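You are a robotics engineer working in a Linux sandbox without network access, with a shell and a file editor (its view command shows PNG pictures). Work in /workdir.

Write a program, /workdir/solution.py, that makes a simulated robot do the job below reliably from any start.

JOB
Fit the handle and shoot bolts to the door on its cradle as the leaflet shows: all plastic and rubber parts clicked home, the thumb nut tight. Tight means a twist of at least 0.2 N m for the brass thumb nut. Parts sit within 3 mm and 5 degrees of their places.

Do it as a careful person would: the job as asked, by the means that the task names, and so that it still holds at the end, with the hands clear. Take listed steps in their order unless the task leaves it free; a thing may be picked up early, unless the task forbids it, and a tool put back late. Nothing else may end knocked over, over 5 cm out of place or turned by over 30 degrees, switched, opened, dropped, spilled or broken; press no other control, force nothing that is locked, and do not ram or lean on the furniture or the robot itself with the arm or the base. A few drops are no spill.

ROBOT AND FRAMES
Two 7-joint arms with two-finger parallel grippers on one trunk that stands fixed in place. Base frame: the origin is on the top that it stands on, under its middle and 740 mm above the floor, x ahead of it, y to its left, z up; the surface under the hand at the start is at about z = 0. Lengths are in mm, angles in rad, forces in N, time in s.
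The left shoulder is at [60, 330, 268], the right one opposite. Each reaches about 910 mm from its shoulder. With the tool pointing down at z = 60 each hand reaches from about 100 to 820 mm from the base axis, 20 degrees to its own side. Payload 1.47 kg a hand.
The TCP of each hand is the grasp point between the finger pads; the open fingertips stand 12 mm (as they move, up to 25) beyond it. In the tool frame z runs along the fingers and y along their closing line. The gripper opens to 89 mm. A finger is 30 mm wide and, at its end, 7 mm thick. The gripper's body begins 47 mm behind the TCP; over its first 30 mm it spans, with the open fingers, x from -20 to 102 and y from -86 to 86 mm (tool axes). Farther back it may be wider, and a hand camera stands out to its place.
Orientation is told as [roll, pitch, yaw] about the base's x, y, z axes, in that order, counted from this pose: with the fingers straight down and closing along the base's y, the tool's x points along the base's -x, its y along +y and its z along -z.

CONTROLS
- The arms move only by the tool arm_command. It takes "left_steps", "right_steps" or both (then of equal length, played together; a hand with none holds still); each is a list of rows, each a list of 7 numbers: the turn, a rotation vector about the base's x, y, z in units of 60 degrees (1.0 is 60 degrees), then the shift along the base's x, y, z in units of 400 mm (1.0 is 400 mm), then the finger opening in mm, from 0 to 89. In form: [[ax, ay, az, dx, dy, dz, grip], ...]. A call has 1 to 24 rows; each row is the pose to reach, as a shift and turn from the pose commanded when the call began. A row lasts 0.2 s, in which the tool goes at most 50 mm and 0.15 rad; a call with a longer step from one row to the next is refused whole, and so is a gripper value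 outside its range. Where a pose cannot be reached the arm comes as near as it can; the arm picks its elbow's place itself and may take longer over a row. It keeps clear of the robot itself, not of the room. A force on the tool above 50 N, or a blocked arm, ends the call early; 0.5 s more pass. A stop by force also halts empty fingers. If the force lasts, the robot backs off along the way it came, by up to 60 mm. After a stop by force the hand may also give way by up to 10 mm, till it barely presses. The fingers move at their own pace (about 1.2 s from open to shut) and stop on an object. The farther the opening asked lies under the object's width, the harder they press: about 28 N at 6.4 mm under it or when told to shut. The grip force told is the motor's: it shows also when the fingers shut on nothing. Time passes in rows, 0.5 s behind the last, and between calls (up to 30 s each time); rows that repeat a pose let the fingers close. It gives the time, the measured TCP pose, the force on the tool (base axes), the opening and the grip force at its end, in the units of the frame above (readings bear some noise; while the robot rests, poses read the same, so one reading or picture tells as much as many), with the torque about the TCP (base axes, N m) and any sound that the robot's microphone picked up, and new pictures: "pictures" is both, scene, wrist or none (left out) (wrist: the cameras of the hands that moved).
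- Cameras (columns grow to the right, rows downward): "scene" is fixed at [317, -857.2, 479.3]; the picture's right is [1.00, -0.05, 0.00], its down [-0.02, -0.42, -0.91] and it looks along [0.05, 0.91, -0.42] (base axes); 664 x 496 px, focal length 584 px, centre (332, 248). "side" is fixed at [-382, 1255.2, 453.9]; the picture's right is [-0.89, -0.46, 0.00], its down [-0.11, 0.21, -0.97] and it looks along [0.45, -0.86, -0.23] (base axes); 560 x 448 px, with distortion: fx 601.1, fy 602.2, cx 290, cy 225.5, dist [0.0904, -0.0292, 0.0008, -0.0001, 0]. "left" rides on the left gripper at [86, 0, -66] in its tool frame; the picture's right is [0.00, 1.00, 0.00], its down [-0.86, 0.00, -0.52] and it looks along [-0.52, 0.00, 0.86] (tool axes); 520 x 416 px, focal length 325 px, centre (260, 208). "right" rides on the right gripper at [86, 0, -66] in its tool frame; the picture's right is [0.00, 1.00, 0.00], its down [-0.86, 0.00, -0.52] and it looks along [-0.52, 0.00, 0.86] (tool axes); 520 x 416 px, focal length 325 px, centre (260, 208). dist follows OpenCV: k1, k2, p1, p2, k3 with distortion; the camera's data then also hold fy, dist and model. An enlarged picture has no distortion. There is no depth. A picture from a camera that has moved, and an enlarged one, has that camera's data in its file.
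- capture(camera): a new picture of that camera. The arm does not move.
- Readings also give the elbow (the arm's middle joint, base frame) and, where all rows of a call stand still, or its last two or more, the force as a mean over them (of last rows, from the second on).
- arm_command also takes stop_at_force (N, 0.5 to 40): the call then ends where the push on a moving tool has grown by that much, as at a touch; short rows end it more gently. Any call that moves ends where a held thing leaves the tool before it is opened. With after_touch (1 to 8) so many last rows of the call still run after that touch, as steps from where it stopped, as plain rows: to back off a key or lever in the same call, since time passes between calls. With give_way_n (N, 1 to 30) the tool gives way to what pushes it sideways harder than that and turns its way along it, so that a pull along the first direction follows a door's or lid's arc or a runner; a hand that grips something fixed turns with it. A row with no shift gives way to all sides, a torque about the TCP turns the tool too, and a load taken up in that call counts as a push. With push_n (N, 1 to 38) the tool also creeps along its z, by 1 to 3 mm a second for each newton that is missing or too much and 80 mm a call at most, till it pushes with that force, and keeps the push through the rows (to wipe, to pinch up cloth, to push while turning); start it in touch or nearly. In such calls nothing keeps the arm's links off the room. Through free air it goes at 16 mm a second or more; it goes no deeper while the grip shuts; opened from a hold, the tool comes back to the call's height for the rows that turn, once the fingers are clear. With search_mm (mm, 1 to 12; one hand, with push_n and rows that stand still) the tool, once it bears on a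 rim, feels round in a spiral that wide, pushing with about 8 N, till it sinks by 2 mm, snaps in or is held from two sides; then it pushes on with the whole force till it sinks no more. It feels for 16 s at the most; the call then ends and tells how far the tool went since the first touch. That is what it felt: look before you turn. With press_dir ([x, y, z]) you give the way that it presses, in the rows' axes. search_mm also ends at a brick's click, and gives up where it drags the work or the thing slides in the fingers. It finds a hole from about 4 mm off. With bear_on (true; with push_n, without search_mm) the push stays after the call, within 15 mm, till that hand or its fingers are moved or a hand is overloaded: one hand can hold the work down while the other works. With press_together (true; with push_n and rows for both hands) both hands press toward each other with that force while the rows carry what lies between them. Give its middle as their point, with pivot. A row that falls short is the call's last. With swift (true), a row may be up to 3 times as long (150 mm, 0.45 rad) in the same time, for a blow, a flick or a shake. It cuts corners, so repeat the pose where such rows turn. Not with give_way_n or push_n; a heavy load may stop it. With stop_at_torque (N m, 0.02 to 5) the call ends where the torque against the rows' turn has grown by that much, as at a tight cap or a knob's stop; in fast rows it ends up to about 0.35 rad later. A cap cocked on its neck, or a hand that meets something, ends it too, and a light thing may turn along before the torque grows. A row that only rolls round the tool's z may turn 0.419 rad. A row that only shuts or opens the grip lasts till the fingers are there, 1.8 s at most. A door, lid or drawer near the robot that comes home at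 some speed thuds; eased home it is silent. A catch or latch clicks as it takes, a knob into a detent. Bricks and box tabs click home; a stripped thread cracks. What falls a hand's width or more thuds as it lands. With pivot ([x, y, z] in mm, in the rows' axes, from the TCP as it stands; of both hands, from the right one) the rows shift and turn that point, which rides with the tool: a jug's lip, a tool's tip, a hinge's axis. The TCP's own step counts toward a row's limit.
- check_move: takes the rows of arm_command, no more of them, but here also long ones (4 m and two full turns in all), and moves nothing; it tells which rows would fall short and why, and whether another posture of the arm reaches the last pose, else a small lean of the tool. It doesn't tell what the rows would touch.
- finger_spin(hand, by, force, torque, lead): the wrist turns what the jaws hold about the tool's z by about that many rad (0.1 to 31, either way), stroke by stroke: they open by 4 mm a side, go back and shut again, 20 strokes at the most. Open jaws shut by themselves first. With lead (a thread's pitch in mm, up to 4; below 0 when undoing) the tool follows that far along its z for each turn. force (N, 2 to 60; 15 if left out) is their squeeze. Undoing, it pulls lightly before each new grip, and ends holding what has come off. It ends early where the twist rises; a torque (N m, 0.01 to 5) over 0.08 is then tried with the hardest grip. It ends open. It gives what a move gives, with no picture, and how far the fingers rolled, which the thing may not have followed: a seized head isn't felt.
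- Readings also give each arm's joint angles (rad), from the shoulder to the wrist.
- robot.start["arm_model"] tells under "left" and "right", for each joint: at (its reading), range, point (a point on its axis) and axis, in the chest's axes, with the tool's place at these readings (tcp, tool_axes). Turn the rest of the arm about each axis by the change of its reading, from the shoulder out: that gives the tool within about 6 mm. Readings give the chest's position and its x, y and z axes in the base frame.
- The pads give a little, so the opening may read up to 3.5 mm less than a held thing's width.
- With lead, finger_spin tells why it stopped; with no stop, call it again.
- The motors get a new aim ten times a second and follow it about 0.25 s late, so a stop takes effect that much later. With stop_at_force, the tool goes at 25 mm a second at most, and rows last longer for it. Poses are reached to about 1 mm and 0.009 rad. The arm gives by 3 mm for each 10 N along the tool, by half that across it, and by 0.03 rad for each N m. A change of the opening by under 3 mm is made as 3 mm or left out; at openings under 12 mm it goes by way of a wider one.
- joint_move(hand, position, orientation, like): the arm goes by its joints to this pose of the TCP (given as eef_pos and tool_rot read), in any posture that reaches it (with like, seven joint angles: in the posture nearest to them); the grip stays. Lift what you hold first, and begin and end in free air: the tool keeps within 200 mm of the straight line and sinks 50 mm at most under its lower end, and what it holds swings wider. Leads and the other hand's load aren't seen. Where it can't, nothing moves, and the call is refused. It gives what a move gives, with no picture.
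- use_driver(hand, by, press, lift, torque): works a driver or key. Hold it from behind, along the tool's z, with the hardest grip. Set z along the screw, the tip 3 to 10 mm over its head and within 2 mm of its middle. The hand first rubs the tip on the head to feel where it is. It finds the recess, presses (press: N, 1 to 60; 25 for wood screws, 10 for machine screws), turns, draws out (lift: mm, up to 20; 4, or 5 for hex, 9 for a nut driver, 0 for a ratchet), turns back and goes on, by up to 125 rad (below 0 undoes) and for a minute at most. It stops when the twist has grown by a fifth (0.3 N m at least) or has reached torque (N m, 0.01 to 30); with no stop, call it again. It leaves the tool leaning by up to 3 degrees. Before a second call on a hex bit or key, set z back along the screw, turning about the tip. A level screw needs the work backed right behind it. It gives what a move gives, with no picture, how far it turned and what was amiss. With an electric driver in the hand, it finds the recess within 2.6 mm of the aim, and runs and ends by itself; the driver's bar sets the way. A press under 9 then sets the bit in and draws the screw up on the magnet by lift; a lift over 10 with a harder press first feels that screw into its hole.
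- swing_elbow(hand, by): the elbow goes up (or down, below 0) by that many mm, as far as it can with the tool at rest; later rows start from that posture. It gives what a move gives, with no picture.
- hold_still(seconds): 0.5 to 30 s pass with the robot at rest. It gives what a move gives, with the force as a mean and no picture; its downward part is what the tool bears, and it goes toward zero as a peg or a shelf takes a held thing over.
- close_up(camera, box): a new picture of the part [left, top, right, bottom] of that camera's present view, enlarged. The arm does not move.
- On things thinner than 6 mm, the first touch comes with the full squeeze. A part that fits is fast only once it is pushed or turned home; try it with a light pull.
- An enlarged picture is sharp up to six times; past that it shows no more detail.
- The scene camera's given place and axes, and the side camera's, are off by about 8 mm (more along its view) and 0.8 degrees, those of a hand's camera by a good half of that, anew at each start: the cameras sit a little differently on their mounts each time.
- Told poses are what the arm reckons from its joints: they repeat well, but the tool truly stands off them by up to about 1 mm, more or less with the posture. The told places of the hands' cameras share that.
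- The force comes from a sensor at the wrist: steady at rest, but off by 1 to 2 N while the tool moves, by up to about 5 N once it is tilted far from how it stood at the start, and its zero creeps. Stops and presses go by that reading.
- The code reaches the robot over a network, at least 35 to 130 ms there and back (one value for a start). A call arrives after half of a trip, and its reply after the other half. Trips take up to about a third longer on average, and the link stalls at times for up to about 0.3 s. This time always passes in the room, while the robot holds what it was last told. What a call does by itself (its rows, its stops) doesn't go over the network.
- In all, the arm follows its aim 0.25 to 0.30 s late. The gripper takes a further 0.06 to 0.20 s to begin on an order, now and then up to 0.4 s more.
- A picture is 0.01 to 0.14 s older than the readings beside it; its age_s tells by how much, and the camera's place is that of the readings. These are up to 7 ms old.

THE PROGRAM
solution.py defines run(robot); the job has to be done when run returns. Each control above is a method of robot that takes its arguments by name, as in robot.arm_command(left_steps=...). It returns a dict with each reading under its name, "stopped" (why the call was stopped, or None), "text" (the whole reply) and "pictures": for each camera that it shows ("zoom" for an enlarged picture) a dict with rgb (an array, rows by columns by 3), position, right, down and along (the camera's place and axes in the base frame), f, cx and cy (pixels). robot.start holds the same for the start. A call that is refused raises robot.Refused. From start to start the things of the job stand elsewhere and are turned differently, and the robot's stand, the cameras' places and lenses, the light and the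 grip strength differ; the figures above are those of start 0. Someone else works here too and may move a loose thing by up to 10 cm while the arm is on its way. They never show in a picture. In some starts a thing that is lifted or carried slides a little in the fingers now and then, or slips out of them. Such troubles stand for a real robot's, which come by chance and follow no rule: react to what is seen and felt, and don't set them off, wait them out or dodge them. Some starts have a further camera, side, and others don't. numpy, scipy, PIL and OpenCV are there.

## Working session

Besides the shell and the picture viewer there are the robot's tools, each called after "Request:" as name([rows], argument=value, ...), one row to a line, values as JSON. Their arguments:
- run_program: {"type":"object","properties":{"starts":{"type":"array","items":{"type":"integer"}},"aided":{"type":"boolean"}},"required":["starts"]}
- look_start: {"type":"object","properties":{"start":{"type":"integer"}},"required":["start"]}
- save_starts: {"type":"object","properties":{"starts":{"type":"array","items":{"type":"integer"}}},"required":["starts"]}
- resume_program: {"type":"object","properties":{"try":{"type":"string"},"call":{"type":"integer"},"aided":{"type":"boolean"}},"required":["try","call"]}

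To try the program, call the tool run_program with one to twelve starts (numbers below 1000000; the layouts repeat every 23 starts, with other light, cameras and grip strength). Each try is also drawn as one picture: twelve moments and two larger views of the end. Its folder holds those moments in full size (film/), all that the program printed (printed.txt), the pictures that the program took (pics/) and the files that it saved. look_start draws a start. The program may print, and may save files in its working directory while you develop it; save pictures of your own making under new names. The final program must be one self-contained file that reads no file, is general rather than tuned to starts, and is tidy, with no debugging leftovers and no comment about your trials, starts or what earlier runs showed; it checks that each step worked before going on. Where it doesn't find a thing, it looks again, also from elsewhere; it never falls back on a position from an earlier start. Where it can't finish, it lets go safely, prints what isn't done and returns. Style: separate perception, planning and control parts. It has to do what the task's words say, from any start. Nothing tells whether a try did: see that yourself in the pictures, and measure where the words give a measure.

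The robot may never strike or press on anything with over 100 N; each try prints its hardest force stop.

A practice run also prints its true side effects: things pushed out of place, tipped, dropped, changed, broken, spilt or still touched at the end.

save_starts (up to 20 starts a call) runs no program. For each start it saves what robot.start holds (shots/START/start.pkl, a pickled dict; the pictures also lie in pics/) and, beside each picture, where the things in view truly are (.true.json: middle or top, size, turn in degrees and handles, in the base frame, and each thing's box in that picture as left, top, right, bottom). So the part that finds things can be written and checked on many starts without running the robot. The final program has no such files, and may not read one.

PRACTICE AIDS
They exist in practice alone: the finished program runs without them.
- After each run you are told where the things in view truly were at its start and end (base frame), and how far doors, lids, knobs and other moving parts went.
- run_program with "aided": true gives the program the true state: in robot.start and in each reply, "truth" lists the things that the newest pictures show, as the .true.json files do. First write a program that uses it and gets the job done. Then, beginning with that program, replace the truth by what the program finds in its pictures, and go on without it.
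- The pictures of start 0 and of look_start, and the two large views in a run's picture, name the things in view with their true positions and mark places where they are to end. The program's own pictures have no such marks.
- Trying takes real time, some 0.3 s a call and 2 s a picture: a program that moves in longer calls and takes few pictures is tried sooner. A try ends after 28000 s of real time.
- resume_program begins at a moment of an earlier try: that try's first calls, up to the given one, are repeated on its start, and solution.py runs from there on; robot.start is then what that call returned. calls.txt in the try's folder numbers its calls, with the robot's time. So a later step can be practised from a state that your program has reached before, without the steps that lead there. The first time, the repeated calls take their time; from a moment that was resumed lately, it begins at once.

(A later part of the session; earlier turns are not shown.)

```bash
cd /workdir && cat src/35_bench.py src/40_kinematics.py
```

```text
FLAT = (0.001, 0.001, 0.05, 6, 6, 0.5)
RESTING = (0.015, 0.015, 0.2, 3, 3, 0.2)
FREE = (0.3, 0.3, 0.3, 4, 4, 4)


def tones(colours):
    """Redness, yellowness and lightness, on scales that don't depend on the exposure."""
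    red, green, blue = np.moveaxis(np.log(colours + 5.0), -1, 0)
    return np.stack([red - green, green - blue, np.log(colours.mean(axis=-1) + 5)], axis=-1)


def outline_share(kind, T, view, others=None):
    """The share of a part's outline along which a view shows its colour inside and another outside."""
    points, tangents = edges_in_sight(kind.shape, T, view, others)
    step = unit(np.cross(tangents, points - view.eye)) * max(1.0, 2.3 * view.pixel_size(T[:3, 3]))
    body = kind.shape.solids.placed(T)
    ahead, behind = (body.hide(2 * (points + k * step) - view.eye, view.eye) for k in (1, -1))
    rim = ahead != behind
    if rim.sum() < 6:
        return 0.0
    inward = np.where(ahead[rim, None], step[rim], -step[rim])
    inside, outside = (tones(view.colours(points[rim] + k * inward)) for k in (1, -1))
    distinct = np.linalg.norm(inside - outside, axis=1) > 0.13
    inside[:, 2] -= outside[:, 2]
    return float(np.mean(distinct & np.all((inside > kind.colour.low) & (inside < kind.colour.high), axis=1)))


def blobs(kind, view, count):
    """Pixels where something of a part's size and colour stands out from its ground, the clearest first."""
    cell = kind.radius / 6
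    small, free = view.shrunk(min(view.pixel_size(view.on_level(view.size / 2, 10)[0]) / cell, 1.0))
    ground = cv2.medianBlur(np.clip(small, 0, 255).astype(np.uint8), 25)
    tone = tones(cv2.GaussianBlur(small, (0, 0), 1.6))
    tone[..., 2] -= tones(ground)[..., 2]
    fits = np.all((tone > np.subtract(kind.colour.low, 0.08)) & (tone < np.add(kind.colour.high, 0.08)), axis=2)
    tone[..., :2] -= tones(ground)[..., :2]
    response = np.maximum(tone @ kind.colour.contrast, 0).astype(np.float32) * fits
    response = (cv2.GaussianBlur(response, (0, 0), 2.0) - cv2.GaussianBlur(response, (0, 0), 6.0)) * free
    rows, columns = np.nonzero((response > 0.07) & (response == cv2.dilate(response, np.ones((9, 9)))))
    order = np.argsort(-response[rows, columns])[:count]
    return (np.c_[columns, rows][order] + 0.5) * view.size / small.shape[1::-1] - 0.5


def best_fit(shape, poses, views, slack, reaches, others=None):
    fits = [fit(shape, T, views, slack, reaches, others) for T in poses]
    return max(fits, key=lambda f: f.score * f.seen / (f.seen + 25), default=Fit(np.eye(4), 0.0, 0))


def likeliest(kind, poses, views, slack, reaches, others):
    """Of the fits of a part that begin at some poses, the one that edges, colour and room bear out best."""
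    def weight(found):
        share = np.mean([outline_share(kind, found.pose, view, others) for view in views])
        sunk = np.mean(others.clearance(apply(found.pose, kind.shape.points)) < -1.5)
        shown = found.seen / (found.seen + 2 * kind.radius * len(views))
        return found.score * (0.6 + share) * shown * max(1 - 5 * sunk, 0.6)

    return max((fit(kind.shape, T, views, slack, reaches, others) for T in poses), key=weight)


def find_flat(shape, views, centre, half_x, half_y, yaws, others=None, cell=3.0):
    """Looks in a region of the bench for a thing that stands flat."""
    poses = []
    for view in views:
        shifts = grid((0, 0, 0), half_x, half_y, cell)
        shifts = shifts[view.covers(shifts + centre, -100)]
        if len(shifts):
            poses += search(shape, [at(*centre, yaw) for yaw in yaws], view, shifts, cell, 2)
    return best_fit(shape, poses, views, FLAT, (2 * cell, cell, 1.5, 0.8), others)


def find_door(view, centre, half_x, half_y):
    """Looks for the door around a point, allowing for a camera that sits off its told place."""
    guesses = [at(*centre, yaw) for yaw in np.arange(-4, 5) * 0.05]
    poses = search(DOOR, guesses, view, grid((0, 0, 0), half_x, half_y, 4.0), 4.0, 2)
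    return best_fit(DOOR, poses, [view], (0.03, 0.03, 0.05, 8, 8, 15), (8, 5, 3, 1.5, 0.8))


def guesses_at(kind, rests, view, pixel, ground):
    """Poses of a part whose middle shows at a pixel, for each way to lie on the ground."""
    step = min(0.26, 5 / kind.radius)
    placed = [(T, view.on_level(pixel, ground + apply(T, kind.middle)[2])[0]) for T in rests]
    return [shifted(spun, (x, y, ground)) for T, (x, y, _) in placed for spun in kind.spun(T, step)]


def merit(kind, T, views, others):
    """How well the views that show a place bear out a part there, by its edges and by its colour."""
    marks, others = [(0.0, 1e-3)], others.near(apply(T, kind.middle), kind.radius + 100)
    for view in views:
        if view.covers(apply(T, kind.middle)):
            poses = search(kind.shape, [T], view, grid((0, 0, 0), 7, 7, 1.0), 1.0, 1)
            found = best_fit(kind.shape, poses, [view], RESTING, (1.5,), others)
            share = outline_share(kind, found.pose, view, others)
            marks.append((found.score * share * min(found.seen / 70, 1), found.seen))
    marks, weights = np.transpose(marks)
    return float(np.average(marks, weights=weights))


def pose_from_one(kind, hint, view, others):
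    """The pose of a part that lies in a usual way near a hinted pose, from a close view."""
    cell, poses = max(kind.radius / 40, 0.7), [hint]
    pixel, shifts = view.project(apply(hint, kind.middle)), grid((0, 0, 0), 18 * cell, 18 * cell, cell)
    levels, counts = np.unique(others.level_under(apply(hint, kind.shape.points) + 8 * Z).round(), return_counts=True)
    for ground in levels[np.argsort(-counts)[:3]]:
        poses += search(kind.shape, guesses_at(kind, kind.rests, view, pixel, ground), view, shifts, cell, 3)
    return likeliest(kind, poses, [view], RESTING, (3, 1.5, 0.8, 0.4), others)


def pose_from_two(kind, hints, views, others):
    """The pose of a part that lies in any way near the first of some hinted poses, from two close views."""
    point, cell = apply(hints[0], kind.middle), max(kind.radius / 30, 0.7)
    tilts = np.radians({BOLT: (0, 6, 12, 20), WASHER: (0, 15, 30, 45)}.get(kind, np.arange(0, 181, 22.5)))
    rests = [kind.lying(tilt, azimuth) for tilt in tilts for azimuth in (
        np.arange(0, 2 * PI / kind.folds, 0.45 / max(np.sin(tilt), 0.05)) if kind.folds else [PI / 2])]
    guesses = [shifted(T, point - apply(T, kind.middle))
               for rest in rests for T in kind.spun(rest, min(0.26, 7 / kind.radius))]
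    poses = list(hints)
    for first, second in (views, views[::-1]):
        ray = unit(point - first.eye)
        along = (np.arange(-25, 26)[:, None, None] * cell * ray + grid((0, 0, 0), cell, cell, cell)).reshape(-1, 3)
        for T in search(kind.shape, guesses, first, grid((0, 0, 0), 12 * cell, 12 * cell, cell), cell, 6):
            poses += search(kind.shape, [T], second, along, cell, 1)
    return likeliest(kind, poses, views, FREE, (4 * cell, 2.5 * cell, 1.5 * cell, 0.5), others)


def pose_in_hand(kind, T, tool, view):
    """The pose of a held part that was gripped at T, but may have slid between the fingers."""
    axes, reaches, pads = tool[:3, :3], (2.5, 1.2, 0.5), at(*apply(tool, (0, 0, 18)))

    def weight(found):
        slide = distance(found.pose @ inverse(T) @ pads, pads)
        share = outline_share(kind, found.pose, view)
        return found.score * np.sqrt(found.seen) * (0.6 + share) / (1 + (slide / 25) ** 2)

    firm = fit(kind.shape, T, [view], (0.015, 0.03, 0.015, 1, 1, 0.4), reaches, axes=axes)
    if firm.score > 0.6 and kind.misfit(firm.pose, T) < 1.5:
        return firm
    guesses = [pads @ pose(turn(a * axes[:, 1])) @ inverse(pads) @ shifted(T, aside * axes[:, 1])
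               for a in np.arange(-8, 9) * 0.08 for aside in (-1.2, 0, 1.2)]
    shifts = grid((0, 0, 0), 14, 14, 0.7)[:, [0, 2, 1]] @ axes.T
    slid = max((fit(kind.shape, guess, [view], (0.02, 0.1, 0.02, 3, 1, 3), reaches, axes=axes)
                for guess in [firm.pose] + search(kind.shape, guesses, view, shifts, 0.7, 5)), key=weight)
    return slid if weight(slid) > 1.12 * weight(firm) else firm


def seat_as_seen(seat, anchor, views, others):
    """A seat, shifted to where the views show the thing that it belongs to."""
    found = fit(anchor.shape, anchor.pose, views, (0.002, 0.002, 0.01 if anchor.kind is None else 0.03, 1.5, 1.5, 0.3),
                (3, 1.5, 0.8, 0.4), others)
    shift = (found.pose @ inverse(anchor.pose) @ seat - seat)[:3, 3] * (1, 1, 0)
    return shifted(seat, shift) if found.score > 0.25 and found.seen > 20 and np.linalg.norm(shift) < 5 else seat


class Thing:
    """A shape at a pose. A part has a kind, and is loose till it is fitted."""

    def __init__(self, shape, T, kind=None, score=1.0):
        self.shape, self.pose, self.kind, self.score = shape, T, kind, score
        self.loose = kind is not None
        self.views = []  # close views that show the part where it is now
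        self.failures = 0

    @property
    def middle(self):
        return apply(self.pose, self.kind.middle if self.kind else (0, 0, 0))

    @property
    def solids(self):
        return self.shape.solids.placed(self.pose)


class Bench:
    """What is known of the things on the bench."""

    def __init__(self):
        self.things, self.dismissed = [], []
        self.door = self.cradle = self.board = None
        self.foreign = robot_room() + unexplored_room()

    def add(self, *arguments):
        self.things.append(Thing(*arguments))
        return self.things[-1]

    def fitted(self, kind):
        return [t for t in self.things if t.kind is kind and not t.loose]

    def sightings(self, kind):
        """The loose parts of a kind that may be there, the surest first."""
        return sorted((t for t in self.things if t.kind is kind and t.loose), key=lambda t: -t.score)

    def loose(self, kinds=KINDS):
        """The surest sightings, as many of each kind as are still to be fitted."""
        return [t for kind in kinds for t in self.sightings(kind)[:kind.count - len(self.fitted(kind))]]

    def solids(self, without=(), loose=True):
        things = [t for t in self.things if not t.loose] + (self.loose() if loose else [])
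        return Solids(body for t in things if t not in without for body in t.solids.bodies) + self.foreign

    def in_work_place(self, points):
        """Which points lie on this job's stretch of the bench, clear of the things that aren't part of it."""
        offsets = points[:, 1] - self.cradle.pose[1, 3]
        clear = self.foreign.clearance(points * (1, 1, 0) + 10 * Z) > 4
        return clear & (offsets > -610) & (offsets < 520) & (points[:, 0] > -40)

    def dismiss(self, part):
        self.things.remove(part)
        self.dismissed.append(part)

    def _rivals(self, kind, middle):
        """The sightings that can't be true if a part of this kind has its middle there."""
        return [t for t in self.things if t.kind and (t.kind is kind or max(kind.radius, t.kind.radius) < 35)
                and np.linalg.norm(t.middle - middle) < 0.6 * min(kind.radius + t.kind.radius, 50)]

    def drop_doubles(self, part):
        doubles = [t for t in self._rivals(part.kind, part.middle) if t.loose and t is not part and t.score < 0.5]
        doubles += [t for t in self.sightings(part.kind) if t is not part and np.linalg.norm(t.middle - part.middle) < 8]
        self.things = [t for t in self.things if t not in doubles]

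    def _on_mark(self, point):
        """Whether a label or a hole lies there that can pass for a part."""
        marks = [apply(self.cradle.pose, (59, y, 0)) for y in range(-24, 25, 12)]
        marks += [apply(self.door.pose, (SPINDLE_X, 0, 0))]
        marks += [apply(self.board.pose, (30, 54, 0))] if self.board else []
        return any(np.linalg.norm((mark - point)[:2]) < 13 for mark in marks)

    def note(self, kind, T, views, others):
        """Takes a sighting of a part, unless something surer is known to be there."""
        middle = apply(T, kind.middle)
        usual = abs(T[2, 2] - kind.rests[0][2, 2]) < 0.2
        doubts = sum(t.kind is kind and np.linalg.norm(t.middle - middle) < 15 for t in self.dismissed)
        score = merit(kind, T, views, others) * (1.0 if usual else 0.75) * 0.5 ** (doubts + self._on_mark(middle))
        rivals = self._rivals(kind, middle)
        if score > 0.17 and all(t.loose and t.score < score for t in rivals):
            self.things = [t for t in self.things if t not in rivals]
            self.add(kind.shape, T, kind, score)

    def find_fixtures(self, views):
        """Finds the things that stand still around the cradle."""
        x, y, _ = self.cradle.pose[:3, 3]
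        self.foreign = robot_room() + next_bench_room().placed(at(y=y))
        square, others = (-0.05, 0, 0.05), self.solids()
        for centre, half_y in (((570, y - 40, 0), 200), ((540, y + 800, 0), 250)):
            found = find_flat(LEAFLET, views, centre, 90, half_y, np.arange(-3, 4) * 0.04, cell=4.0)
            if found.score > 0.3:
                self.foreign += LEAFLET.solids.placed(found.pose)
            else:
                self.foreign += LEAFLET.solids.placed(at(530, centre[1]))
        found = find_flat(OTHER_KIT, views, (x + 30, y + 600, 0), 120, 170, square)
        if found.score > 0.35:
            self.foreign += other_kit_room().placed(found.pose)
        found = find_flat(BOARD, views, (x + 20, y - 320, 0), 100, 120, square, others)
        if found.score > 0.3:
            self.board = self.add(BOARD, found.pose)
        found = find_flat(RACK, views, (330, y + 310, 0), 230, 120, np.arange(-12, 13) * 0.05, others)
        if found.score > 0.3:
            self.add(RACK, found.pose)

    def _blob_poses(self, kind, view, fixed):
        """Poses of a small part that may explain the spots of its colour in a view."""
        raised, tried = fixed.placed(at(z=6)), 0
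        for pixel in blobs(kind, view, 60):
            point = raised.first_hit(view.on_level(pixel, 6), view.eye)
            known = [t for t in self.things if t.kind and t.score > 0.55
                     and np.linalg.norm(view.project(t.middle) - pixel) * view.pixel_size(t.middle) < 11]
            if known or not self.in_work_place(point)[0] or tried >= kind.count + 7:
                continue
            tried, cell = tried + 1, max(view.pixel_size(point[0]), 0.9)
            near = fixed.near(point[0], 110)
            guesses = guesses_at(kind, kind.rests, view, pixel, near.level_under(point[0]))
            poses = search(kind.shape, guesses, view, grid((0, 0, 0), kind.radius / 2, kind.radius / 2, cell), cell, 3)
            yield best_fit(kind.shape, poses, [view], RESTING, (2.5, 1.2), near)

    def _edge_poses(self, kind, view, fixed, levels, rests):
        """Poses of a part that match the edges anywhere in a view."""
        cell = float(np.clip(kind.radius / 10, 1.2, 3.0))
        corners = view.on_level(view.size * np.array([(0.5, 0.5), (0, 0), (1, 1)]), 0)
        half = min(np.linalg.norm(corners[1:] - corners[0], axis=1).max(), 450)
        coarse = grid(corners[0], half, half, 5 * cell)
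        coarse = coarse[self.in_work_place(coarse)]
        ground = fixed.level_under(coarse + 90 * Z)
        for level in levels:
            shifts = coarse[(np.abs(ground - level) < 13) & view.covers(coarse + level * Z, 5)] - corners[0]
            shifts = (shifts[:, None] + grid((0, 0, 0), 2 * cell, 2 * cell, cell)).reshape(-1, 3)
            guesses = [shifted(T, corners[0] + level * Z)
                       for rest in rests for T in kind.spun(rest, 2 * cell / kind.radius)]
            for T in search(kind.shape, guesses, view, shifts, cell, 2 * kind.count + 2) if len(shifts) else ():
                yield fit(kind.shape, T, [view], (0.02, 0.02, 0.1, 6, 6, 0.5), (2 * cell, cell, 1.2), fixed)

    def scan(self, views, kinds, thorough=False):
        """Notes the loose parts of these kinds that the views show."""
        fixed = self.solids(loose=False)
        for rack in [t for t in self.things if t.shape is RACK and BOLT in kinds]:
            for y in (-23, 23):
                poses = [rack.pose @ at(0, y, 17.1, yaw) @ at(-BOLT.middle[0]) for yaw in (0, PI)]
                self.note(BOLT, best_fit(BOLT.shape, poses, views, FLAT, (5, 3, 1.5, 0.8)).pose, views, fixed)
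        for kind, view in itertools.product(kinds, views):
            wanting = len([t for t in self.loose([kind]) if t.score > 0.4]) + len(self.fitted(kind)) < kind.count
            fits = [self._blob_poses(kind, view, fixed)] if kind in SMALL_KINDS else []
            if wanting and thorough:
                levels = (0, 17, CRADLE_TOP + 20) if kind is BOLT else (0, BOARD_TOP, CRADLE_TOP + 2)
                fits.append(self._edge_poses(kind, view, fixed, levels, kind.rests))
            elif wanting and not fits:
                fits.append(self._edge_poses(kind, view, fixed, (17 if kind is BOLT else 0,), kind.rests[:1]))
            for found in itertools.chain(*fits):
                if found.score > 0.3 and found.seen > 25:
                    self.note(kind, found.pose, views, fixed)


# ======================================================================================
# Planning
# ======================================================================================

class Kinematics:
    """One arm's joints. Postures keep the elbow up: the third joint stays at zero."""

    SOLVED = [0, 1, 3, 4, 5, 6]

    def __init__(self, model, chest):
        self.zero = np.array(model["at"])
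        self.limits = np.array(model["range"])
        self.points = apply(chest, model["point"])
        self.axes = unit(np.array(model["axis"]) @ chest[:3, :3].T)
        self.tool = chest @ pose(Rotation.from_matrix(np.array(model["tool_axes"]).T).as_matrix(), model["tcp"])
        self.shoulder = self.points[0]

    def chain(self, joints):
        """Tool poses, and the points and axes of the joints, for rows of joint angles."""
        joints = np.atleast_2d(joints)
        R, p = np.tile(np.eye(3), (len(joints), 1, 1)), np.zeros((len(joints), 3))
        points, axes = [], []
        for point, axis, a in zip(self.points, self.axes, (joints - self.zero).T):
            points.append(R @ point + p)
            axes.append(R @ axis)
            K = np.cross(np.eye(3), axis)
            R = R @ (np.eye(3) + np.sin(a)[:, None, None] * K + (1 - np.cos(a))[:, None, None] * (K @ K))
            p = points[-1] - R @ point
        tools = np.tile(np.eye(4), (len(joints), 1, 1))
        tools[:, :3, :3], tools[:, :3, 3] = R @ self.tool[:3, :3], R @ self.tool[:3, 3] + p
        return tools, np.stack(points, axis=1), np.stack(axes, axis=1)

    def solve(self, targets):
        """Joint angles for tool poses, and how far each posture keeps from the arm's limits.

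        That room is in rad; it is below zero where the pose is out of reach.
        """
        targets = np.reshape(targets, (-1, 4, 4))
        joints = np.tile([0.0, 0.0, 0.0, 2.0, 0.0, 1.2, 0.0], (len(targets), 1))
        wrist = targets[:, :3, 3] - 247 * targets[:, :3, 2] - self.shoulder
        joints[:, 0] = np.arctan2(wrist[:, 1], wrist[:, 0]) * np.sign(self.axes[0, 2])
        tools, _, axes = self.chain(joints)
        twist = Rotation.from_matrix(targets[:, :3, :3] @ tools[:, :3, :3].transpose(0, 2, 1)).as_quat()
        joints[:, 6] = 2 * np.arctan2((twist[:, :3] * axes[:, 6]).sum(axis=1), twist[:, 3])
        for _ in range(16):
            tools, points, axes = self.chain(joints)
            error = np.c_[turn_vector(targets[:, :3, :3] @ tools[:, :3, :3].transpose(0, 2, 1)),
                          (targets[:, :3, 3] - tools[:, :3, 3]) / 300]
            if np.abs(error).max() < 1e-3:
                break
            J = np.concatenate([axes, np.cross(axes, tools[:, None, :3, 3] - points) / 300], axis=2)[:, self.SOLVED]
            step = np.linalg.solve(J @ J.transpose(0, 2, 1) + 1e-3 * np.eye(6), J @ error[..., None])[..., 0]
            joints[:, self.SOLVED] += step / np.maximum(np.abs(step).max(axis=1, keepdims=True) / 0.5, 1)
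        joints[:, [0, 4, 6]] = wrap(joints[:, [0, 4, 6]])
        room = np.minimum(joints - self.limits[:, 0], self.limits[:, 1] - joints) * (1, 1, 1, 2, 1, 1, 1)
        room = np.minimum.reduce([room.min(axis=1), joints[:, 5] - 0.15, joints[:, 3] - 0.6])
        return joints, np.where(np.abs(error).max(axis=1) < 3e-3, room, -1.0)

    def spare(self, joints):
        """How much room the arm leaves to the rest of the robot, for rows of joint angles."""
        tools, points, _ = self.chain(joints)
        limbs = [(points[:, 4] + share * (points[:, 3] - points[:, 4]), 78) for share in (0.2, 0.4, 0.6)]
        limbs += [(points[:, 4], 70), (points[:, 6], 62)]
        limbs += [(tools[:, :3, :3] @ np.array(point, float) + tools[:, :3, 3], radius)
                  for point, radius in (((0, 0, -110), 50), ((0, 0, -20), 70), ((93, 0, -83), 30))]
        x, y, z = self.shoulder
        posts = [(x, -y, z, z + 200, 121), (x, -y, 0, z, 45), (x, y, 0, 200, 58), (0, 0, 0, 70, 20), (-60, 0, 0, 600, 36)]
        return np.min([np.linalg.norm(limb - np.clip(limb, (x, y, low), (x, y, high)), axis=1) - radius - girth
                       for limb, radius in limbs for x, y, low, high, girth in posts], axis=0)

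    def forearm(self, joints):
        """Points on the underside of the forearm and the wrist, for rows of joint angles."""
        points = self.chain(joints)[1]
        line = points[:, 4, None] + (points[:, 3] - points[:, 4])[:, None] * np.array([[0], [0.3], [0.6]])
        hull = np.array([(0, 0, -62), (60, 0, -30), (-60, 0, -30), (0, 60, -30), (0, -60, -30)])
        return (line[:, :, None] + hull).reshape(len(points), -1, 3)
```

```bash
cd /workdir && cat src/45_planner.py
```

```text
class Relief:
    """The height of the things over a stretch of the bench, with the things swollen by three margins."""

    def __init__(self, solids, low, high, cell, margins):
        self.low, self.cell = np.array(low, float), cell
        heights = np.zeros(np.ceil((high - self.low) / cell).astype(int), np.float32)
        for planes, corners in solids.bodies:
            first = np.maximum((corners.min(axis=0)[:2] - margins[0] - self.low) // cell, 0).astype(int)
            last = np.minimum((corners.max(axis=0)[:2] + margins[0] - self.low) // cell + 2, heights.shape).astype(int)
            if np.all(last > first):
                x, y = np.mgrid[first[0]:last[0], first[1]:last[1]] * cell + self.low[:, None, None]
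                patch = heights[first[0]:last[0], first[1]:last[1]]
                np.maximum(patch, body_top(planes, x, y, margins[0]), out=patch)
        sizes = [2 * round((margin - margins[0]) / cell) + 1 for margin in margins]
        self.heights = np.dstack([cv2.dilate(heights, cv2.getStructuringElement(cv2.MORPH_ELLIPSE, (size, size)))
                                  for size in sizes])

    def room(self, points):
        """For each row of points, how far the lowest stays above the things, at each margin."""
        points = points.astype(np.float32)
        rows, columns = ((points[..., k] - np.float32(self.low[k])) / np.float32(self.cell) for k in (0, 1))
        heights = cv2.remap(self.heights, columns, rows, cv2.INTER_NEAREST)
        return np.stack([(points[..., 2] - heights[..., k]).min(axis=1) for k in range(3)], axis=1)

    def room_at(self, tools, probes):
        """The same for probe points that ride with each of some tool poses."""
        probes = np.c_[probes, np.ones(len(probes))].T.astype(np.float32)
        batches = np.array_split(np.asarray(tools, np.float32)[:, :3], len(tools) // 300 + 1)
        return np.vstack([self.room((batch.reshape(-1, 4) @ probes).reshape(len(batch), 3, -1).swapaxes(1, 2))
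                          for batch in batches])


@functools.lru_cache(None)
def probes_of(gap, sweep):
    """Probe points on the fingers, and on the rest of the hand."""
    boxes = finger_boxes(gap, sweep)
    return box_probes(boxes[:8], 3.4), box_probes(boxes[8:] + HAND_BOXES, 15.0)


Holds = namedtuple("Holds", "poses widths costs leaders")
Holds.__doc__ = "Tool poses in a part's frame; leaders names for each a hold that is turned the same way."
Berth = namedtuple("Berth", "pose release care anchor perch", defaults=[0.0])
Berth.__doc__ = """A place for a part: how far above it the fingers may let go, the cost of a leaning tool,
the thing with the hole or pin that takes the part, if any, and how high the part rests till it is made fast."""
Options = namedtuple("Options", "keys tools parts joints costs")
Options.__doc__ = "The holds that work at a berth; a key numbers the hand and the hold."
Grip = namedtuple("Grip", "hand tool part width opening room berth")
Grip.__doc__ = "Poses of the tool and of the part, the part's width, the opening and the room under the fingers."


HEADROOM = 55.0  # how far above its work a hand comes and goes
TILTS = np.radians([a + b for a in range(0, 360, 90) for b in (0, 10, 18, 25, 35, 45, 55, 65, 72, 80)])


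@functools.lru_cache(None)
def holds_of(kind):
    """All the ways in which the pads can cover enough of a pinch of this kind of part."""
    body = np.vstack([kind.shape.points, kind.shape.solids.corners])
    offsets = np.array([(across, 0, depth) for across in range(-12, 13, 2) for depth in range(-4, 9)])
    poses, widths, costs, leaders = [], [], [], []
    for pinch in kind.pinches:
        side, tip = np.cross(Z, pinch.axis), fingertip(pinch.width)
        face = np.array([a * pinch.half_length * side + b * pinch.half_height * Z
                         for a in np.linspace(-1, 1, 9) for b in np.linspace(-1, 1, 13)])
        for tilt, flip in itertools.product(TILTS, (1, -1) if kind.folds == 1 else (1,)):
            z = -np.cos(tilt) * Z - np.sin(tilt) * side
            R = np.c_[np.cross(flip * pinch.axis, z), flip * pinch.axis, z]
            pads, rest = (points @ R - offsets[:, None] for points in (face, body - pinch.middle))
            # the pads end a little short of the fingertips
            share = ((np.abs(pads[..., 0]) < 14.5) * np.clip(-pads[..., 2] / 2.5 - 0.3, 0, 1)).mean(axis=1)
            in_way = (np.abs(rest[..., 1]) > pinch.width / 2 + 0.3) & (np.abs(rest[..., 0]) < 17) & (rest[..., 2] < 1)
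            good = np.flatnonzero((share > 0.2) & ~(in_way | (rest[..., 2] < -55)).any(axis=1))
            if len(good):
                leaders += [len(poses) + len(good) // 2] * len(good)
            for k in good:
                poses.append(pose(R, pinch.middle + R @ (offsets[k] - tip * Z)))
                hidden = max(-inverse(poses[-1])[0, 3] - 25, 0)  # the seat should lie on the camera's side
                widths.append(pinch.width)
                costs.append(4 * (1 - share[k]) ** 2 + 0.04 * abs(offsets[k, 0]) + 0.04 * abs(offsets[k, 2] - 4)
                             + 0.3 * hidden)
    return Holds(*map(np.array, (poses, widths, costs, leaders)))


def tool_down(position, yaw, pitch=0.0):
    return pose(turn(yaw * Z) @ turn(pitch * Y) @ TOOL_DOWN, position)


class Planner:
    """Plans for the bench as it is known now, leaving out the things that are being worked on."""

    REGRIP = 4.0  # the cost of setting a part down on its way

    def __init__(self, bench, hands, without=(), failed=()):
        self.bench, self.hands, self.failed = bench, hands, failed
        self.solids = bench.solids(without)
        self.coarse = Relief(self.solids, (-200, -1300), (950, 1300), 4.0, (6, 12, 22))
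        self._fine = {}

    def fine(self, point):
        key = tuple(np.round(point[:2] / 20))
        if key not in self._fine:
            self._fine[key] = Relief(self.solids, 20 * np.array(key) - 90, 20 * np.array(key) + 90, 0.5, (0.7, 2, 4.5))
        return self._fine[key]

    def postures(self, hand, tools):
        """Joint angles for tool poses, with a cost that is infinite where the arm can't go or rise from."""
        joints, room = hand.kinematics.solve(tools)
        spare, rows = hand.kinematics.spare(joints), room > 0
        if rows.any():
            raised, room_above = hand.kinematics.solve(at(z=HEADROOM) @ tools[rows])
            room[rows] = np.minimum(room[rows], room_above + 0.02)
            spare[rows] = np.minimum(spare[rows], hand.kinematics.spare(raised))
        clear = self.coarse.room(hand.kinematics.forearm(joints))[:, 0] > 0
        cost = 8 * np.maximum(0.3 - room, 0) + np.maximum(70 - spare, 0) ** 2 / 1000 + 0.5 * hand.parked
        for failed_hand, tool in self.failed:
            alike = (np.linalg.norm(tools[:, :3, 3] - tool[:3, 3], axis=1) < 70) & (failed_hand is hand)
            cost += 5.0 * (alike & ((tools[:, :3, :3] * tool[:3, :3]).sum(axis=(1, 2)) > 2.75))
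        return joints, np.where((room > 0.04) & clear & (spare > 0), cost, np.inf)

    def crowding(self, tools, width, sweep):
        """The cost of how near the hand comes to other things at each pose; infinite where it would touch."""
        fingers, body = probes_of(width, sweep)
        room = self.fine(np.median(tools[:, :3, 3], axis=0)).room_at(tools, fingers)
        costs = 1.2 * np.maximum(1.5 - room[:, 0], 0) + (room[:, 1:] < 0.3) @ (2.0, 0.7)
        costs[room[:, 0] < 0.3] = np.inf
        free = np.isfinite(costs)
        if free.any():
            room = self.coarse.room_at(tools[free], body)
            costs[free] += np.where(room[:, 0] > 3, (room[:, 1:] < (6, 12)) @ (1.5, 0.4), np.inf)
        return costs

    def options(self, kind, holds, berth, placing):
        """The holds that work for picking a part from a berth, or for placing it there."""
        parts = np.array([berth.pose @ face @ twin for face in kind.faces for twin in kind.twins])
        parts[:, 2, 3] += placing * berth.release
        leaders, group = np.unique(holds.leaders, return_inverse=True)
        led = parts[:, None] @ holds.poses[leaders]
        lean, slope = np.arccos(np.clip(-led[..., 2, 2], -1, 1)), np.abs(led[..., 2, 1])
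        usable = (lean < 1.16) & (slope < (0.12 if placing else 0.6))
        joints, reach = np.zeros((2, *usable.shape, 7)), np.full((2, *usable.shape), np.inf)
        for side, hand in enumerate(self.hands if usable.any() else ()):
            joints[side][usable], reach[side][usable] = self.postures(hand, led[usable])
        reach += (berth.care if placing else 1.5) * lean ** 2 + 6 * slope + 0.5 * np.maximum(-led[..., 2, 0], 0)
        reach += 0.3 * berth.release * (placing and berth.anchor is None)
        variant, hold = np.nonzero(np.isfinite(reach).any(axis=0)[:, group])
        tools, costs = parts[variant] @ holds.poses[hold], np.zeros(len(hold))
        for width in np.unique(holds.widths[hold]):
            rows = holds.widths[hold] == width
            costs[rows] = self.crowding(tools[rows], width, 5 if placing else 7)
        costs = costs + reach[:, variant, group[hold]]
        side, row = np.nonzero(np.isfinite(costs))
        return Options(side * len(holds.poses) + hold[row], tools[row], parts[variant[row]],
                       joints[side, variant[row], group[hold[row]]], costs[side, row])

    def _grip(self, holds, options, row, berth, sweeps):
        side, hold = divmod(options.keys[row], len(holds.poses))
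        tool, width = options.tools[row], holds.widths[hold]
        rooms = [self.fine(tool[:3, 3]).room_at([tool], probes_of(width, sweep)[0])[0] for sweep in sweeps]
        sweep = max([s for s, room in zip(sweeps, rooms) if room[1] > 0.3], default=sweeps[0])
        return Grip(self.hands[side], tool, options.parts[row], width, width + sweep, rooms[0][0], berth)

    def route(self, part, goals, stops=()):
        """The first pick and placement on the cheapest way of a part to one of the goals, by way of any stops.

        Gives its cost too, which is infinite where there is no way.
        """
        kind, holds, here = part.kind, holds_of(part.kind), Berth(part.pose, 0, 0, None)
        styles = np.tile(holds.costs, 2)

        def cheapest(options):
            costs = np.full(len(styles), np.inf)
            np.minimum.at(costs, options.keys, options.costs)
            return costs

        pick = self.options(kind, holds, here, False)
        if not len(pick.keys):
            return np.inf, None, None
        berths = [*goals, *stops]
        places = [self.options(kind, holds, berth, True) for berth in berths]
        arrivals = np.array([cheapest(place) for place in places])
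        departures = [cheapest(self.options(kind, holds, stop, False)) + styles + self.REGRIP for stop in stops]
        onward = np.r_[np.zeros(len(goals)), np.full(len(stops), np.inf)]
        for _ in range(3):
            remainder = (arrivals + onward[:, None]).min(axis=0)
            onward[len(goals):] = [(departure + remainder).min() for departure in departures]
        totals = arrivals + onward[:, None] + cheapest(pick) + styles
        best = (np.inf, None, None, None)
        for index, key in zip(*np.unravel_index(np.argsort(totals, axis=None)[:200], totals.shape)):
            if totals[index, key] >= best[0]:
                break
            place, hand = places[index], self.hands[key // len(holds.poses)]
            first, second = np.flatnonzero(pick.keys == key), np.flatnonzero(place.keys == key)
            travel = (np.abs(pick.joints[first] - hand.joints).max(axis=1)[:, None]
                      + np.abs(pick.joints[first, None] - place.joints[second]).max(axis=2))
            costs = pick.costs[first, None] + place.costs[second] + 0.15 * travel + onward[index] + styles[key]
            a, b = np.unravel_index(costs.argmin(), costs.shape)
            best = min(best, (costs[a, b], index, first[a], second[b]), key=lambda choice: choice[0])
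        cost, index, first, second = best
        if index is None:
            return np.inf, None, None
        return (cost, self._grip(holds, pick, first, here, (7, 11, 16)),
                self._grip(holds, places[index], second, berths[index], (5, 9)))

    def journey(self, part, goals=None):
        """The route to the goals, with as few stops tried as will do; without goals, to a free spot."""
        if goals is None:
            route = self.route(part, self.spots(part))
            return route if route[0] < 12 else self.route(part, self.spots(part) + self.spots(part, part.pose))
        stops = self.stands(part.kind)
        route = self.route(part, goals, stops)
        for limit, rest in ((17, None), (28, part.pose)):
            if route[0] > limit:
                stops = stops + self.spots(part, rest)
                route = self.route(part, goals, stops)
        return route

    def placement(self, hand, kind, held, width, berths):
        """The best way to place a part as the hand now holds it, or None."""
        holds = Holds(np.array([inverse(held)]), np.array([width]), np.zeros(1), np.zeros(1, int))
        choices = []
        for berth in berths:
            options = self.options(kind, holds, berth, True)
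            costs = options.costs + 0.3 * np.abs(options.joints - hand.joints).max(axis=1, initial=0)
            choices += [(costs[row], options, row, berth) for row in np.flatnonzero(options.keys == hand.side)]
        if not choices:
            return None
        return self._grip(holds, *min(choices, key=lambda choice: choice[0])[1:], (5, 9))

    def stands(self, kind):
        """The free places on the kit board where a part can stand upright."""
        places = {GUIDE: GUIDE_STANDS, BUFFER: BUFFER_STANDS}.get(kind, []) if self.bench.board else []
        poses = [self.bench.board.pose @ at(x, y, BOARD_TOP) for x, y in places]
        free = [T for T in poses if self.coarse.room_at([T], kind.shape.points * (1, 1, 0))[0, 1] > -1]
        return [Berth(T, 4.0, 2.0, self.bench.board) for T in free]

    def spots(self, part, rest=None, releases=(1.0, 6.0)):
        """Berths on free stretches of the bench, near a part and where both arms reach.

        The part lies there in its usual way, or tilted as in a given pose.
        """
        kind, near = part.kind, part.middle
        rest = kind.rests[0] if rest is None else kind.grounded(rest[:3, :3])
        heights = self.coarse.heights[..., 0]
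        rows, columns = np.mgrid[:heights.shape[0]:3, :heights.shape[1]:3].reshape(2, -1)
        points = np.c_[self.coarse.low + self.coarse.cell * np.c_[rows, columns], heights[rows, columns]]
        offsets = points[:, 1] - self.bench.cradle.pose[1, 3]
        inside = (points[:, 0] > 110) & (points[:, 0] < 620) & (offsets > -510) & (offsets < 400)
        free = np.full(len(points), -kind.radius)
        for level in (0, BOARD_TOP):
            bare = (np.abs(heights - level) < 0.5).astype(np.uint8)
            free += cv2.distanceTransform(bare, cv2.DIST_L2, 5)[rows, columns] * self.coarse.cell
        points, free = points[inside & (free > 12)], free[inside & (free > 12)]
        if not len(points):
            return []
        reaches = np.array([np.linalg.norm((points - hand.kinematics.shoulder)[:, :2], axis=1) for hand in self.hands])
        strain = np.maximum(np.abs(reaches - 430) - 130, 0) / 25
        costs = np.maximum(70 - free, 0) / 8 + 2 * (points[:, 2] > 0) + np.linalg.norm(points - near, axis=1) / 300
        chosen = {int(np.argmin(costs + share)) for share in (strain.min(axis=0), strain.max(axis=0))}
        return [Berth(shifted(T, points[k]), release, 1.5, None)
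                for k in chosen for release in releases for T in kind.spun(rest, PI / 3)]

    def placement_aside(self, hand, part, held, width):
        """The same on a free stretch of the bench: lying in its usual way if it can, else as it is held."""
        for rest in (None, tool_down((0, 0, 0), 0) @ held, hand.pose @ held):
            grip = self.placement(hand, part.kind, held, width, self.spots(part, rest, (1, 5, 10, 18)))
            if grip:
                return grip
        return None

    def shove(self, part):
        """The best hand, first pose and shift for pushing a part with shut fingers to where it lies more freely."""
        middle, corners = part.middle, apply(part.pose, part.shape.solids.corners)
        low, high = corners[:, 2].min(), corners[:, 2].max()
        span = part.kind.radius + 170
        around, crowded = (Relief(solids, middle[:2] - span, middle[:2] + span, 1.0, (0.7, 2, 4.5))
                           for solids in (self.solids, self.solids + part.solids))
        core = np.c_[middle[:2] + 0.6 * (corners - middle)[:, :2], np.full(len(corners), low + 2.5)]
        fingers, body = probes_of(0.0, 0.0)
        lengths, choices = np.arange(0, 131, 10), []
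        for heading in np.arange(24) * PI / 12:
            ahead = turn(heading * Z) @ X
            paths = core + lengths[:, None, None] * ahead
            free = np.cumprod(around.room(paths)[:, 0] > 0).astype(bool)
            gaps = np.array([min(self.solids.clearance(path + 3 * Z).min(), 45) for path in paths])
            gains = np.where(free, gaps - gaps[0] - 0.06 * lengths, -np.inf)
            if gains.max() < 3:
                continue
            shift, tools, costs = lengths[gains.argmax()] * ahead, [], []
            for yaw, lean, aside, z in itertools.product(range(4), (0, 0.35, -0.35, 0.7, -0.7), (0, -7, 7),
                                                         (low + 2, (low + high) / 2)):
                tool = tool_down(middle + aside * np.cross(Z, ahead), heading + yaw * PI / 2, lean)
                tool = shifted(tool, (z - apply(tool, fingers)[:, 2].min()) * Z - fingertip(0) * tool[:3, 2] * (1, 1, 0))
                front = (apply(tool, fingers[fingers[:, 2] > fingertip(0) - 20]) @ ahead).max()
                tools.append(shifted(tool, ((corners @ ahead).min() - front - 3) * ahead))
                costs.append(3 * lean ** 2 + 0.2 * abs(aside) + (yaw % 2 == 0) + 0.2 * (z - low) - 0.3 * gains.max())
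            tools, costs = np.array(tools), np.array(costs)
            for share in np.linspace(0, 1, 6):
                moved_on = pose(position=share * shift) @ tools
                room = (around if share else crowded).room_at(moved_on, fingers)
                clear = (room[:, 0] > 0.3) & (self.coarse.room_at(moved_on, body)[:, 0] > 3)
                costs += np.where(clear, 0.5 * (room[:, 1] < 0.3), np.inf)
            for hand in self.hands if np.isfinite(costs).any() else ():
                rows = np.flatnonzero(np.isfinite(costs))
                totals = costs[rows] + sum(self.postures(hand, pose(position=end) @ tools[rows])[1] for end in (0, shift))
                choices.append((totals.min(), hand, tools[rows[totals.argmin()]], shift))
        cost, *choice = min(choices, key=lambda choice: choice[0], default=[np.inf])
        return choice if np.isfinite(cost) else None

    def touch(self, point, gap, sweep, leans):
        """The best hand and pose for bringing the fingertips, at a gap, down on a point; or None."""
        tools, costs = [], []
        for yaw, lean in itertools.product(np.arange(24) * PI / 12, leans):
            for across in [12 * np.sign(lean)] if lean else (0, -4, 4) if len(leans) > 1 else (0,):
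                tools.append(tool_down(point, yaw, lean) @ at(across, 0, -fingertip(gap)))
                costs.append(30 * lean ** 2 + 0.1 * abs(across))
        tools = np.array(tools)
        return self._best(self.hands, tools, costs + self.crowding(tools, gap, sweep))

    def _best(self, hands, tools, costs):
        choices = []
        for hand in hands:
            joints, reach = self.postures(hand, tools)
            totals = costs + reach + 0.3 * np.abs(joints - hand.joints).max(axis=1)
            choices.append((totals.min(), hand, tools[totals.argmin()]))
        cost, hand, tool = min(choices, key=lambda choice: choice[0])
        return (hand, tool) if np.isfinite(cost) else None

    def viewpoint(self, hands, point, reach, pitch, radius=0.0, unlike=(), heading=None):
        """The best hand and pose for seeing a point from so far off, from another side than some views."""
        targets = point + radius * np.array([X, -X, Y, -Y, 0 * Z]) + 3 * Z
        others = self.solids.near(point, reach)
        tools, costs = [], []
        for yaw, lean, scale in itertools.product(np.arange(24) * PI / 12, (0.55, 0.25, -0.05, -0.35), (1, 1.3)):
            camera = tool_down((0, 0, 0), yaw, lean) @ hands[0].mount
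            eye = point - scale * reach * camera[:3, 2]
            tools.append(tool_down(eye - camera[:3, 3], yaw, lean))
            alike = sum(max(0.6 - angle(eye - point, view.eye - point), 0) for view in unlike)
            hidden = others.hide(targets, eye).mean() if radius else 0
            astray = 0 if heading is None else abs(wrap(yaw - heading))
            costs.append(3 * abs(lean - pitch) + 5 * (scale - 1) + 12 * alike + 6 * hidden + 1.2 * astray)
        tools = np.array(tools)
        room = self.coarse.room_at(tools, self._outline(89.0))[:, 2]
        return self._best(hands, tools, np.where(room > 25, costs, np.inf))

    def parking(self, hand):
        """A pose out of the other arm's way."""
        place = (170, 2.5 * hand.kinematics.shoulder[1], 330)
        tools = np.array([tool_down(place, yaw) for yaw in np.arange(24) * PI / 12])
        return self._best([hand], tools, 0.0)[1]

    @staticmethod
    def _outline(gap):
        return box_probes(finger_boxes(gap) + HAND_BOXES, 25.0)

    def way(self, hand, target, load=None):
        """A free way to a pose: straight moves out, joint angles across, and straight moves in."""
        probes = np.vstack([self._outline(hand.gap)] + ([] if load is None else [load]))
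        tight = min(hand.kinematics.spare(hand.joints)[0] - 3, -3)

        def gates(T):
            """Poses to swing from or to: their cost, the corner on the way, the pose, its joints and the room."""
            outward = (T[:3, 3] - hand.kinematics.shoulder) * (1, 1, 0)
            sideways = (0 * X, 110 * X, unit(outward) * np.clip(400 - np.linalg.norm(outward), -180, 120))
            legs = [[shifted(T, lift * Z + share * step) for share in np.linspace(0, 1, 8)]
                    for lift in (0, 30, 65, 110, 170, 250) for step in sideways]
            joints, reach = hand.kinematics.solve([leg[k] for leg in legs for k in (0, -1)])
            reach[hand.kinematics.spare(joints) < tight] = -1
            rooms = [self.coarse.room_at(leg, probes)[:, 0].min() + 10 if distance(leg[0], leg[-1]) else np.inf
                     for leg in legs]
            return [(distance(T, leg[0]) + 1.5 * distance(leg[0], leg[-1]), leg[0], leg[-1], q, room)
                    for leg, q, r, room in zip(legs, joints[1::2], np.minimum(reach[::2], reach[1::2]), rooms)
                    if r > 0 or distance(T, leg[-1]) < 1]

        choices = []
        outs = [gate if gate[0] else (*gate[:3], hand.joints, gate[4]) for gate in gates(hand.pose)]
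        for out, into in sorted(itertools.product(outs, gates(target)), key=lambda pair: pair[0][0] + pair[1][0]):
            joints = np.linspace(out[3], into[3], int(np.abs(into[3] - out[3]).max() / 0.06) + 2)
            swing = self.coarse.room_at(hand.kinematics.chain(joints)[0], probes)[:, 1:].mean(axis=1).min()
            least = min(out[4], into[4], swing, self.coarse.room(hand.kinematics.forearm(joints))[:, 0].min() + 18,
                        hand.kinematics.spare(joints).min() - tight + 15)
            choices.append((least, (out[1:3], joints, (into[2], into[1], target))))
            if least >= 18:
                break
        least, way = max(choices, key=lambda choice: choice[0])
        return way if least > 10 else None

    def door_grips(self, door, seat):
        """Tool poses in the door's frame for carrying it by opposite places of its wall, one for each hand."""
        places = [((x, 179.15), 0.0, abs(x) / 30) for x in (0, -25, 25)]
        places += [((x, y), PI / 2, 1.0) for x in (-64.15, 64.15) for y in (140, 120)]
        choices = []
        for (x, y), yaw, cost in places:
            grips = {}
            for hand, side in zip(self.hands, (1, -1)):
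                turns = list(itertools.product((0, PI), np.radians(range(-30, 31, 10))))
                holds = np.array([tool_down((side * x, side * y, 5 + 14 * abs(np.sin(lean))), yaw + flip, lean)
                                  @ at(z=-fingertip(2)) for flip, lean in turns])
                costs = 6 * np.square(turns)[:, 1] + sum(self.crowding(T @ holds, 2.0, 16) for T in (door, seat))
                (first, a), (second, b), (_, c) = (self.postures(hand, T @ holds)
                                                   for T in (door, seat, shifted(door, 110 * Z)))
                costs += a + b + c + np.where(np.abs(first - second).max(axis=1) < 2.5, 0, np.inf)
                grips[hand], cost = holds[costs.argmin()], cost + costs.min()
            choices.append((cost, grips))
        cost, grips = min(choices, key=lambda choice: choice[0])
        return grips if np.isfinite(cost) else None
```

```bash
cd /workdir && cat src/60_control.py
```

```text
# ======================================================================================
# Control
# ======================================================================================

class Trouble(Exception):
    """A step did not go as planned."""


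class Rig:
    """The robot, with its newest readings."""

    def __init__(self, robot):
        self.robot, self.readings = robot, robot.start
        self.hands = [Hand(self, side, name) for side, name in enumerate(("left", "right"))]
        self.clicked = False

    def call(self, control, **arguments):
        try:
            self.readings = getattr(self.robot, control)(**arguments)
        except self.robot.Refused as refusal:
            raise Trouble(f"{control} was refused: {refusal}") from None
        self.clicked |= any(word in str(self.readings.get("heard")) for word in ("snap", "click"))
        return self.readings

    def play(self, paths, **options):
        """Runs rows that take each hand through its poses; tells why they were stopped."""
        steps = {hand.name + "_steps": hand.rows(path) for hand, path in paths.items()}
        reply = self.call("arm_command", **steps, **options)
        return reply["stopped"] or next((why for what, why in reply.items() if "out of reach" in what), None)

    def move(self, targets, stride=45.0, rest=0, **options):
        """Takes hands straight to their targets, by so many mm a row, and rests for some rows."""
        steps = {hand: difference(target, hand.pose) for hand, target in targets.items()}
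        count = int(np.ceil(max(max(np.linalg.norm(s[:3]) / 0.14, np.linalg.norm(s[3:]) / stride, 1)
                                for s in steps.values())))
        calls = int(np.ceil(count / (24 - rest)))
        count = int(np.ceil(count / calls))
        shares = np.minimum(np.arange(1, count + rest + 1) / count, 1) / calls
        for _ in range(calls):
            paths = {hand: [moved(hand.pose, step * share) for share in shares] for hand, step in steps.items()}
            stopped = self.play(paths, **options)
            if stopped:
                return stopped
        return None


class Hand:
    """One arm with its gripper and its camera."""

    def __init__(self, rig, side, name):
        self.rig, self.side, self.name = rig, side, name
        start = rig.readings
        chest = pose(np.array(start["chest axes"]).T, start["chest position"])
        self.kinematics = Kinematics(start["arm_model"][name], chest)
        self.opening = min(self.gap, 89.0)
        self.lens = View(start["pictures"][name], name)
        self.mount = inverse(self.pose) @ self.lens.told
        self.correction = np.eye(4)
        self.parked = False

    def _reading(self, key):
        return self.rig.readings[f"{self.name}_{key}"]

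    @property
    def pose(self):
        return pose(Rotation.from_euler("xyz", self._reading("tool_rot")).as_matrix() @ TOOL_DOWN,
                    self._reading("eef_pos"))

    @property
    def joints(self):
        return np.array(self._reading("joint angles"))

    @property
    def gap(self):
        return self._reading("finger_gap")

    @property
    def force(self):
        return np.array(self._reading("force"))

    @property
    def twist(self):
        return float(self.pose[:3, 2] @ self._reading("wrist_torque"))

    def holds(self, width):
        return max(width - 6, 1.5) < self.gap < width + 2.5

    def rows(self, path):
        scale = np.repeat([PI / 3, 400.0], 3)
        return [[*map(float, difference(T, self.pose) / scale), float(self.opening)] for T in path]

    def move(self, target, **options):
        return self.rig.move({self: target}, **options)

    def reach(self, target, **options):
        """A straight move that has to arrive, or else is taken back."""
        start = self.pose
        if distance(start, target) > 1.5:
            stopped = self.move(target, **options)
            if distance(self.pose, target) > 3:
                self.move(start, stride=30)
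                raise Trouble(f"the {self.name} hand did not get there: {stopped}")

    def rise(self, height):
        """Goes straight up, and on where only a change of its load has stopped it."""
        top = shifted(self.pose, height * Z)
        if "left the tool" in (self.move(top, stride=30) or ""):
            self.move(top, stride=30)

    def jaws(self, opening):
        if abs(opening - self.opening) > 2:
            self.opening = opening
            self.rig.play({self: [self.pose]})

    def bear_down(self, rows, **options):
        """Pushes straight down for some rows."""
        return self.rig.play({self: [self.pose] * rows}, press_dir=[0, 0, -1], **options)

    def change_push(self, newtons):
        """Presses down so much harder, or less, making up for how the arm yields: upward and outward."""
        outward = unit((self.pose[:3, 3] - self.kinematics.shoulder) * (1, 1, 0))
        self.move(shifted(self.pose, -newtons * (0.25 * outward + 0.5 * Z)), stride=7 if newtons < 0 else 2)

    def _swing(self, target, joints):
        orientation = Rotation.from_matrix(target[:3, :3] @ TOOL_DOWN).as_euler("xyz")
        stopped = self.rig.call("joint_move", hand=self.name, position=target[:3, 3].tolist(),
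                                orientation=orientation.tolist(), like=joints.tolist())["stopped"]
        if stopped:
            raise Trouble(f"the {self.name} arm was stopped: {stopped}")

    def lead(self, tools):
        """Takes the tool through a line of poses that lie close together."""
        path = [self.pose]
        for T in tools:
            step = difference(T, path[-1])
            count = int(max(np.linalg.norm(step[:3]) / 0.12, np.linalg.norm(step[3:]) / 40)) + 1
            path += [moved(path[-1], step * (k + 1) / count) for k in range(count)]
        for k in range(1, len(path), 18):
            rows = path[k:k + 18]
            stopped = self.rig.play({self: rows})
            if distance(self.pose, rows[-1]) > 5:
                reached = int(np.argmin([distance(self.pose, T) for T in path]))
                for T in path[max(reached - 4, 0):max(reached, 1)][::-1]:
                    self.move(T)
                raise Trouble(f"the {self.name} arm was stopped: {stopped}")

    def follow(self, outward, joints, inward):
        """Takes a planned way. Where the arm won't go by its joints, the tool is led along the same path."""
        self.parked = False
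        for T in outward:
            self.reach(T)
        tools = [*self.kinematics.chain(joints)[0][:-1], inward[0]]
        span = np.abs(joints[-1] - joints[0])
        ends = np.linspace(0, len(joints) - 1, int(max(span[0] / 1.1, span[4] / 1.6)) + 2).round().astype(int)
        for first, last in zip(ends, ends[1:]):
            try:
                self._swing(tools[last], joints[last])
            except Trouble:
                if distance(self.pose, tools[first]) > 20:
                    raise
                self.lead(tools[first + 1:last + 1])
        for T in inward:
            self.reach(T)

    def _close_up(self, corner, size):
        box = [*map(float, corner), *map(float, np.minimum(corner + size, self.lens.size))]
        return self.rig.robot.close_up(camera=self.name, box=box)["pictures"]["zoom"]

    def _view(self, picture):
        return View(picture, self.name, self.correction, finger_solids(self.gap).placed(self.pose))

    def look(self, point, width):
        """An enlarged view that shows so many mm around a point."""
        self.lens.pose = self.pose @ self.mount @ self.correction
        size = self.lens.size * np.clip(width / self.lens.pixel_size(point) / self.lens.size[1], 1 / 6, 1)
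        corner = np.clip(self.lens.project(point) - size / 2, 0, self.lens.size - size)
        return self._view(self._close_up(corner, size))

    def overview(self):
        """The camera's whole view, put together from four enlarged tiles of matched brightness."""
        size = self.lens.size / 2
        pictures = [self._close_up(size * corner, size) for corner in ((0, 0), (1, 0), (0, 1), (1, 1))]
        a, b, c, d = (picture["rgb"].astype(np.float32) + 1 for picture in pictures)
        b *= np.median(a[:, -1] / b[:, 0], axis=0)
        c *= np.median(a[-1] / c[0], axis=0)
        d *= np.median(b[-1] / d[0], axis=0)
        return self._view(dict(pictures[0], rgb=np.vstack([np.hstack([a, b]), np.hstack([c, d])])))
```

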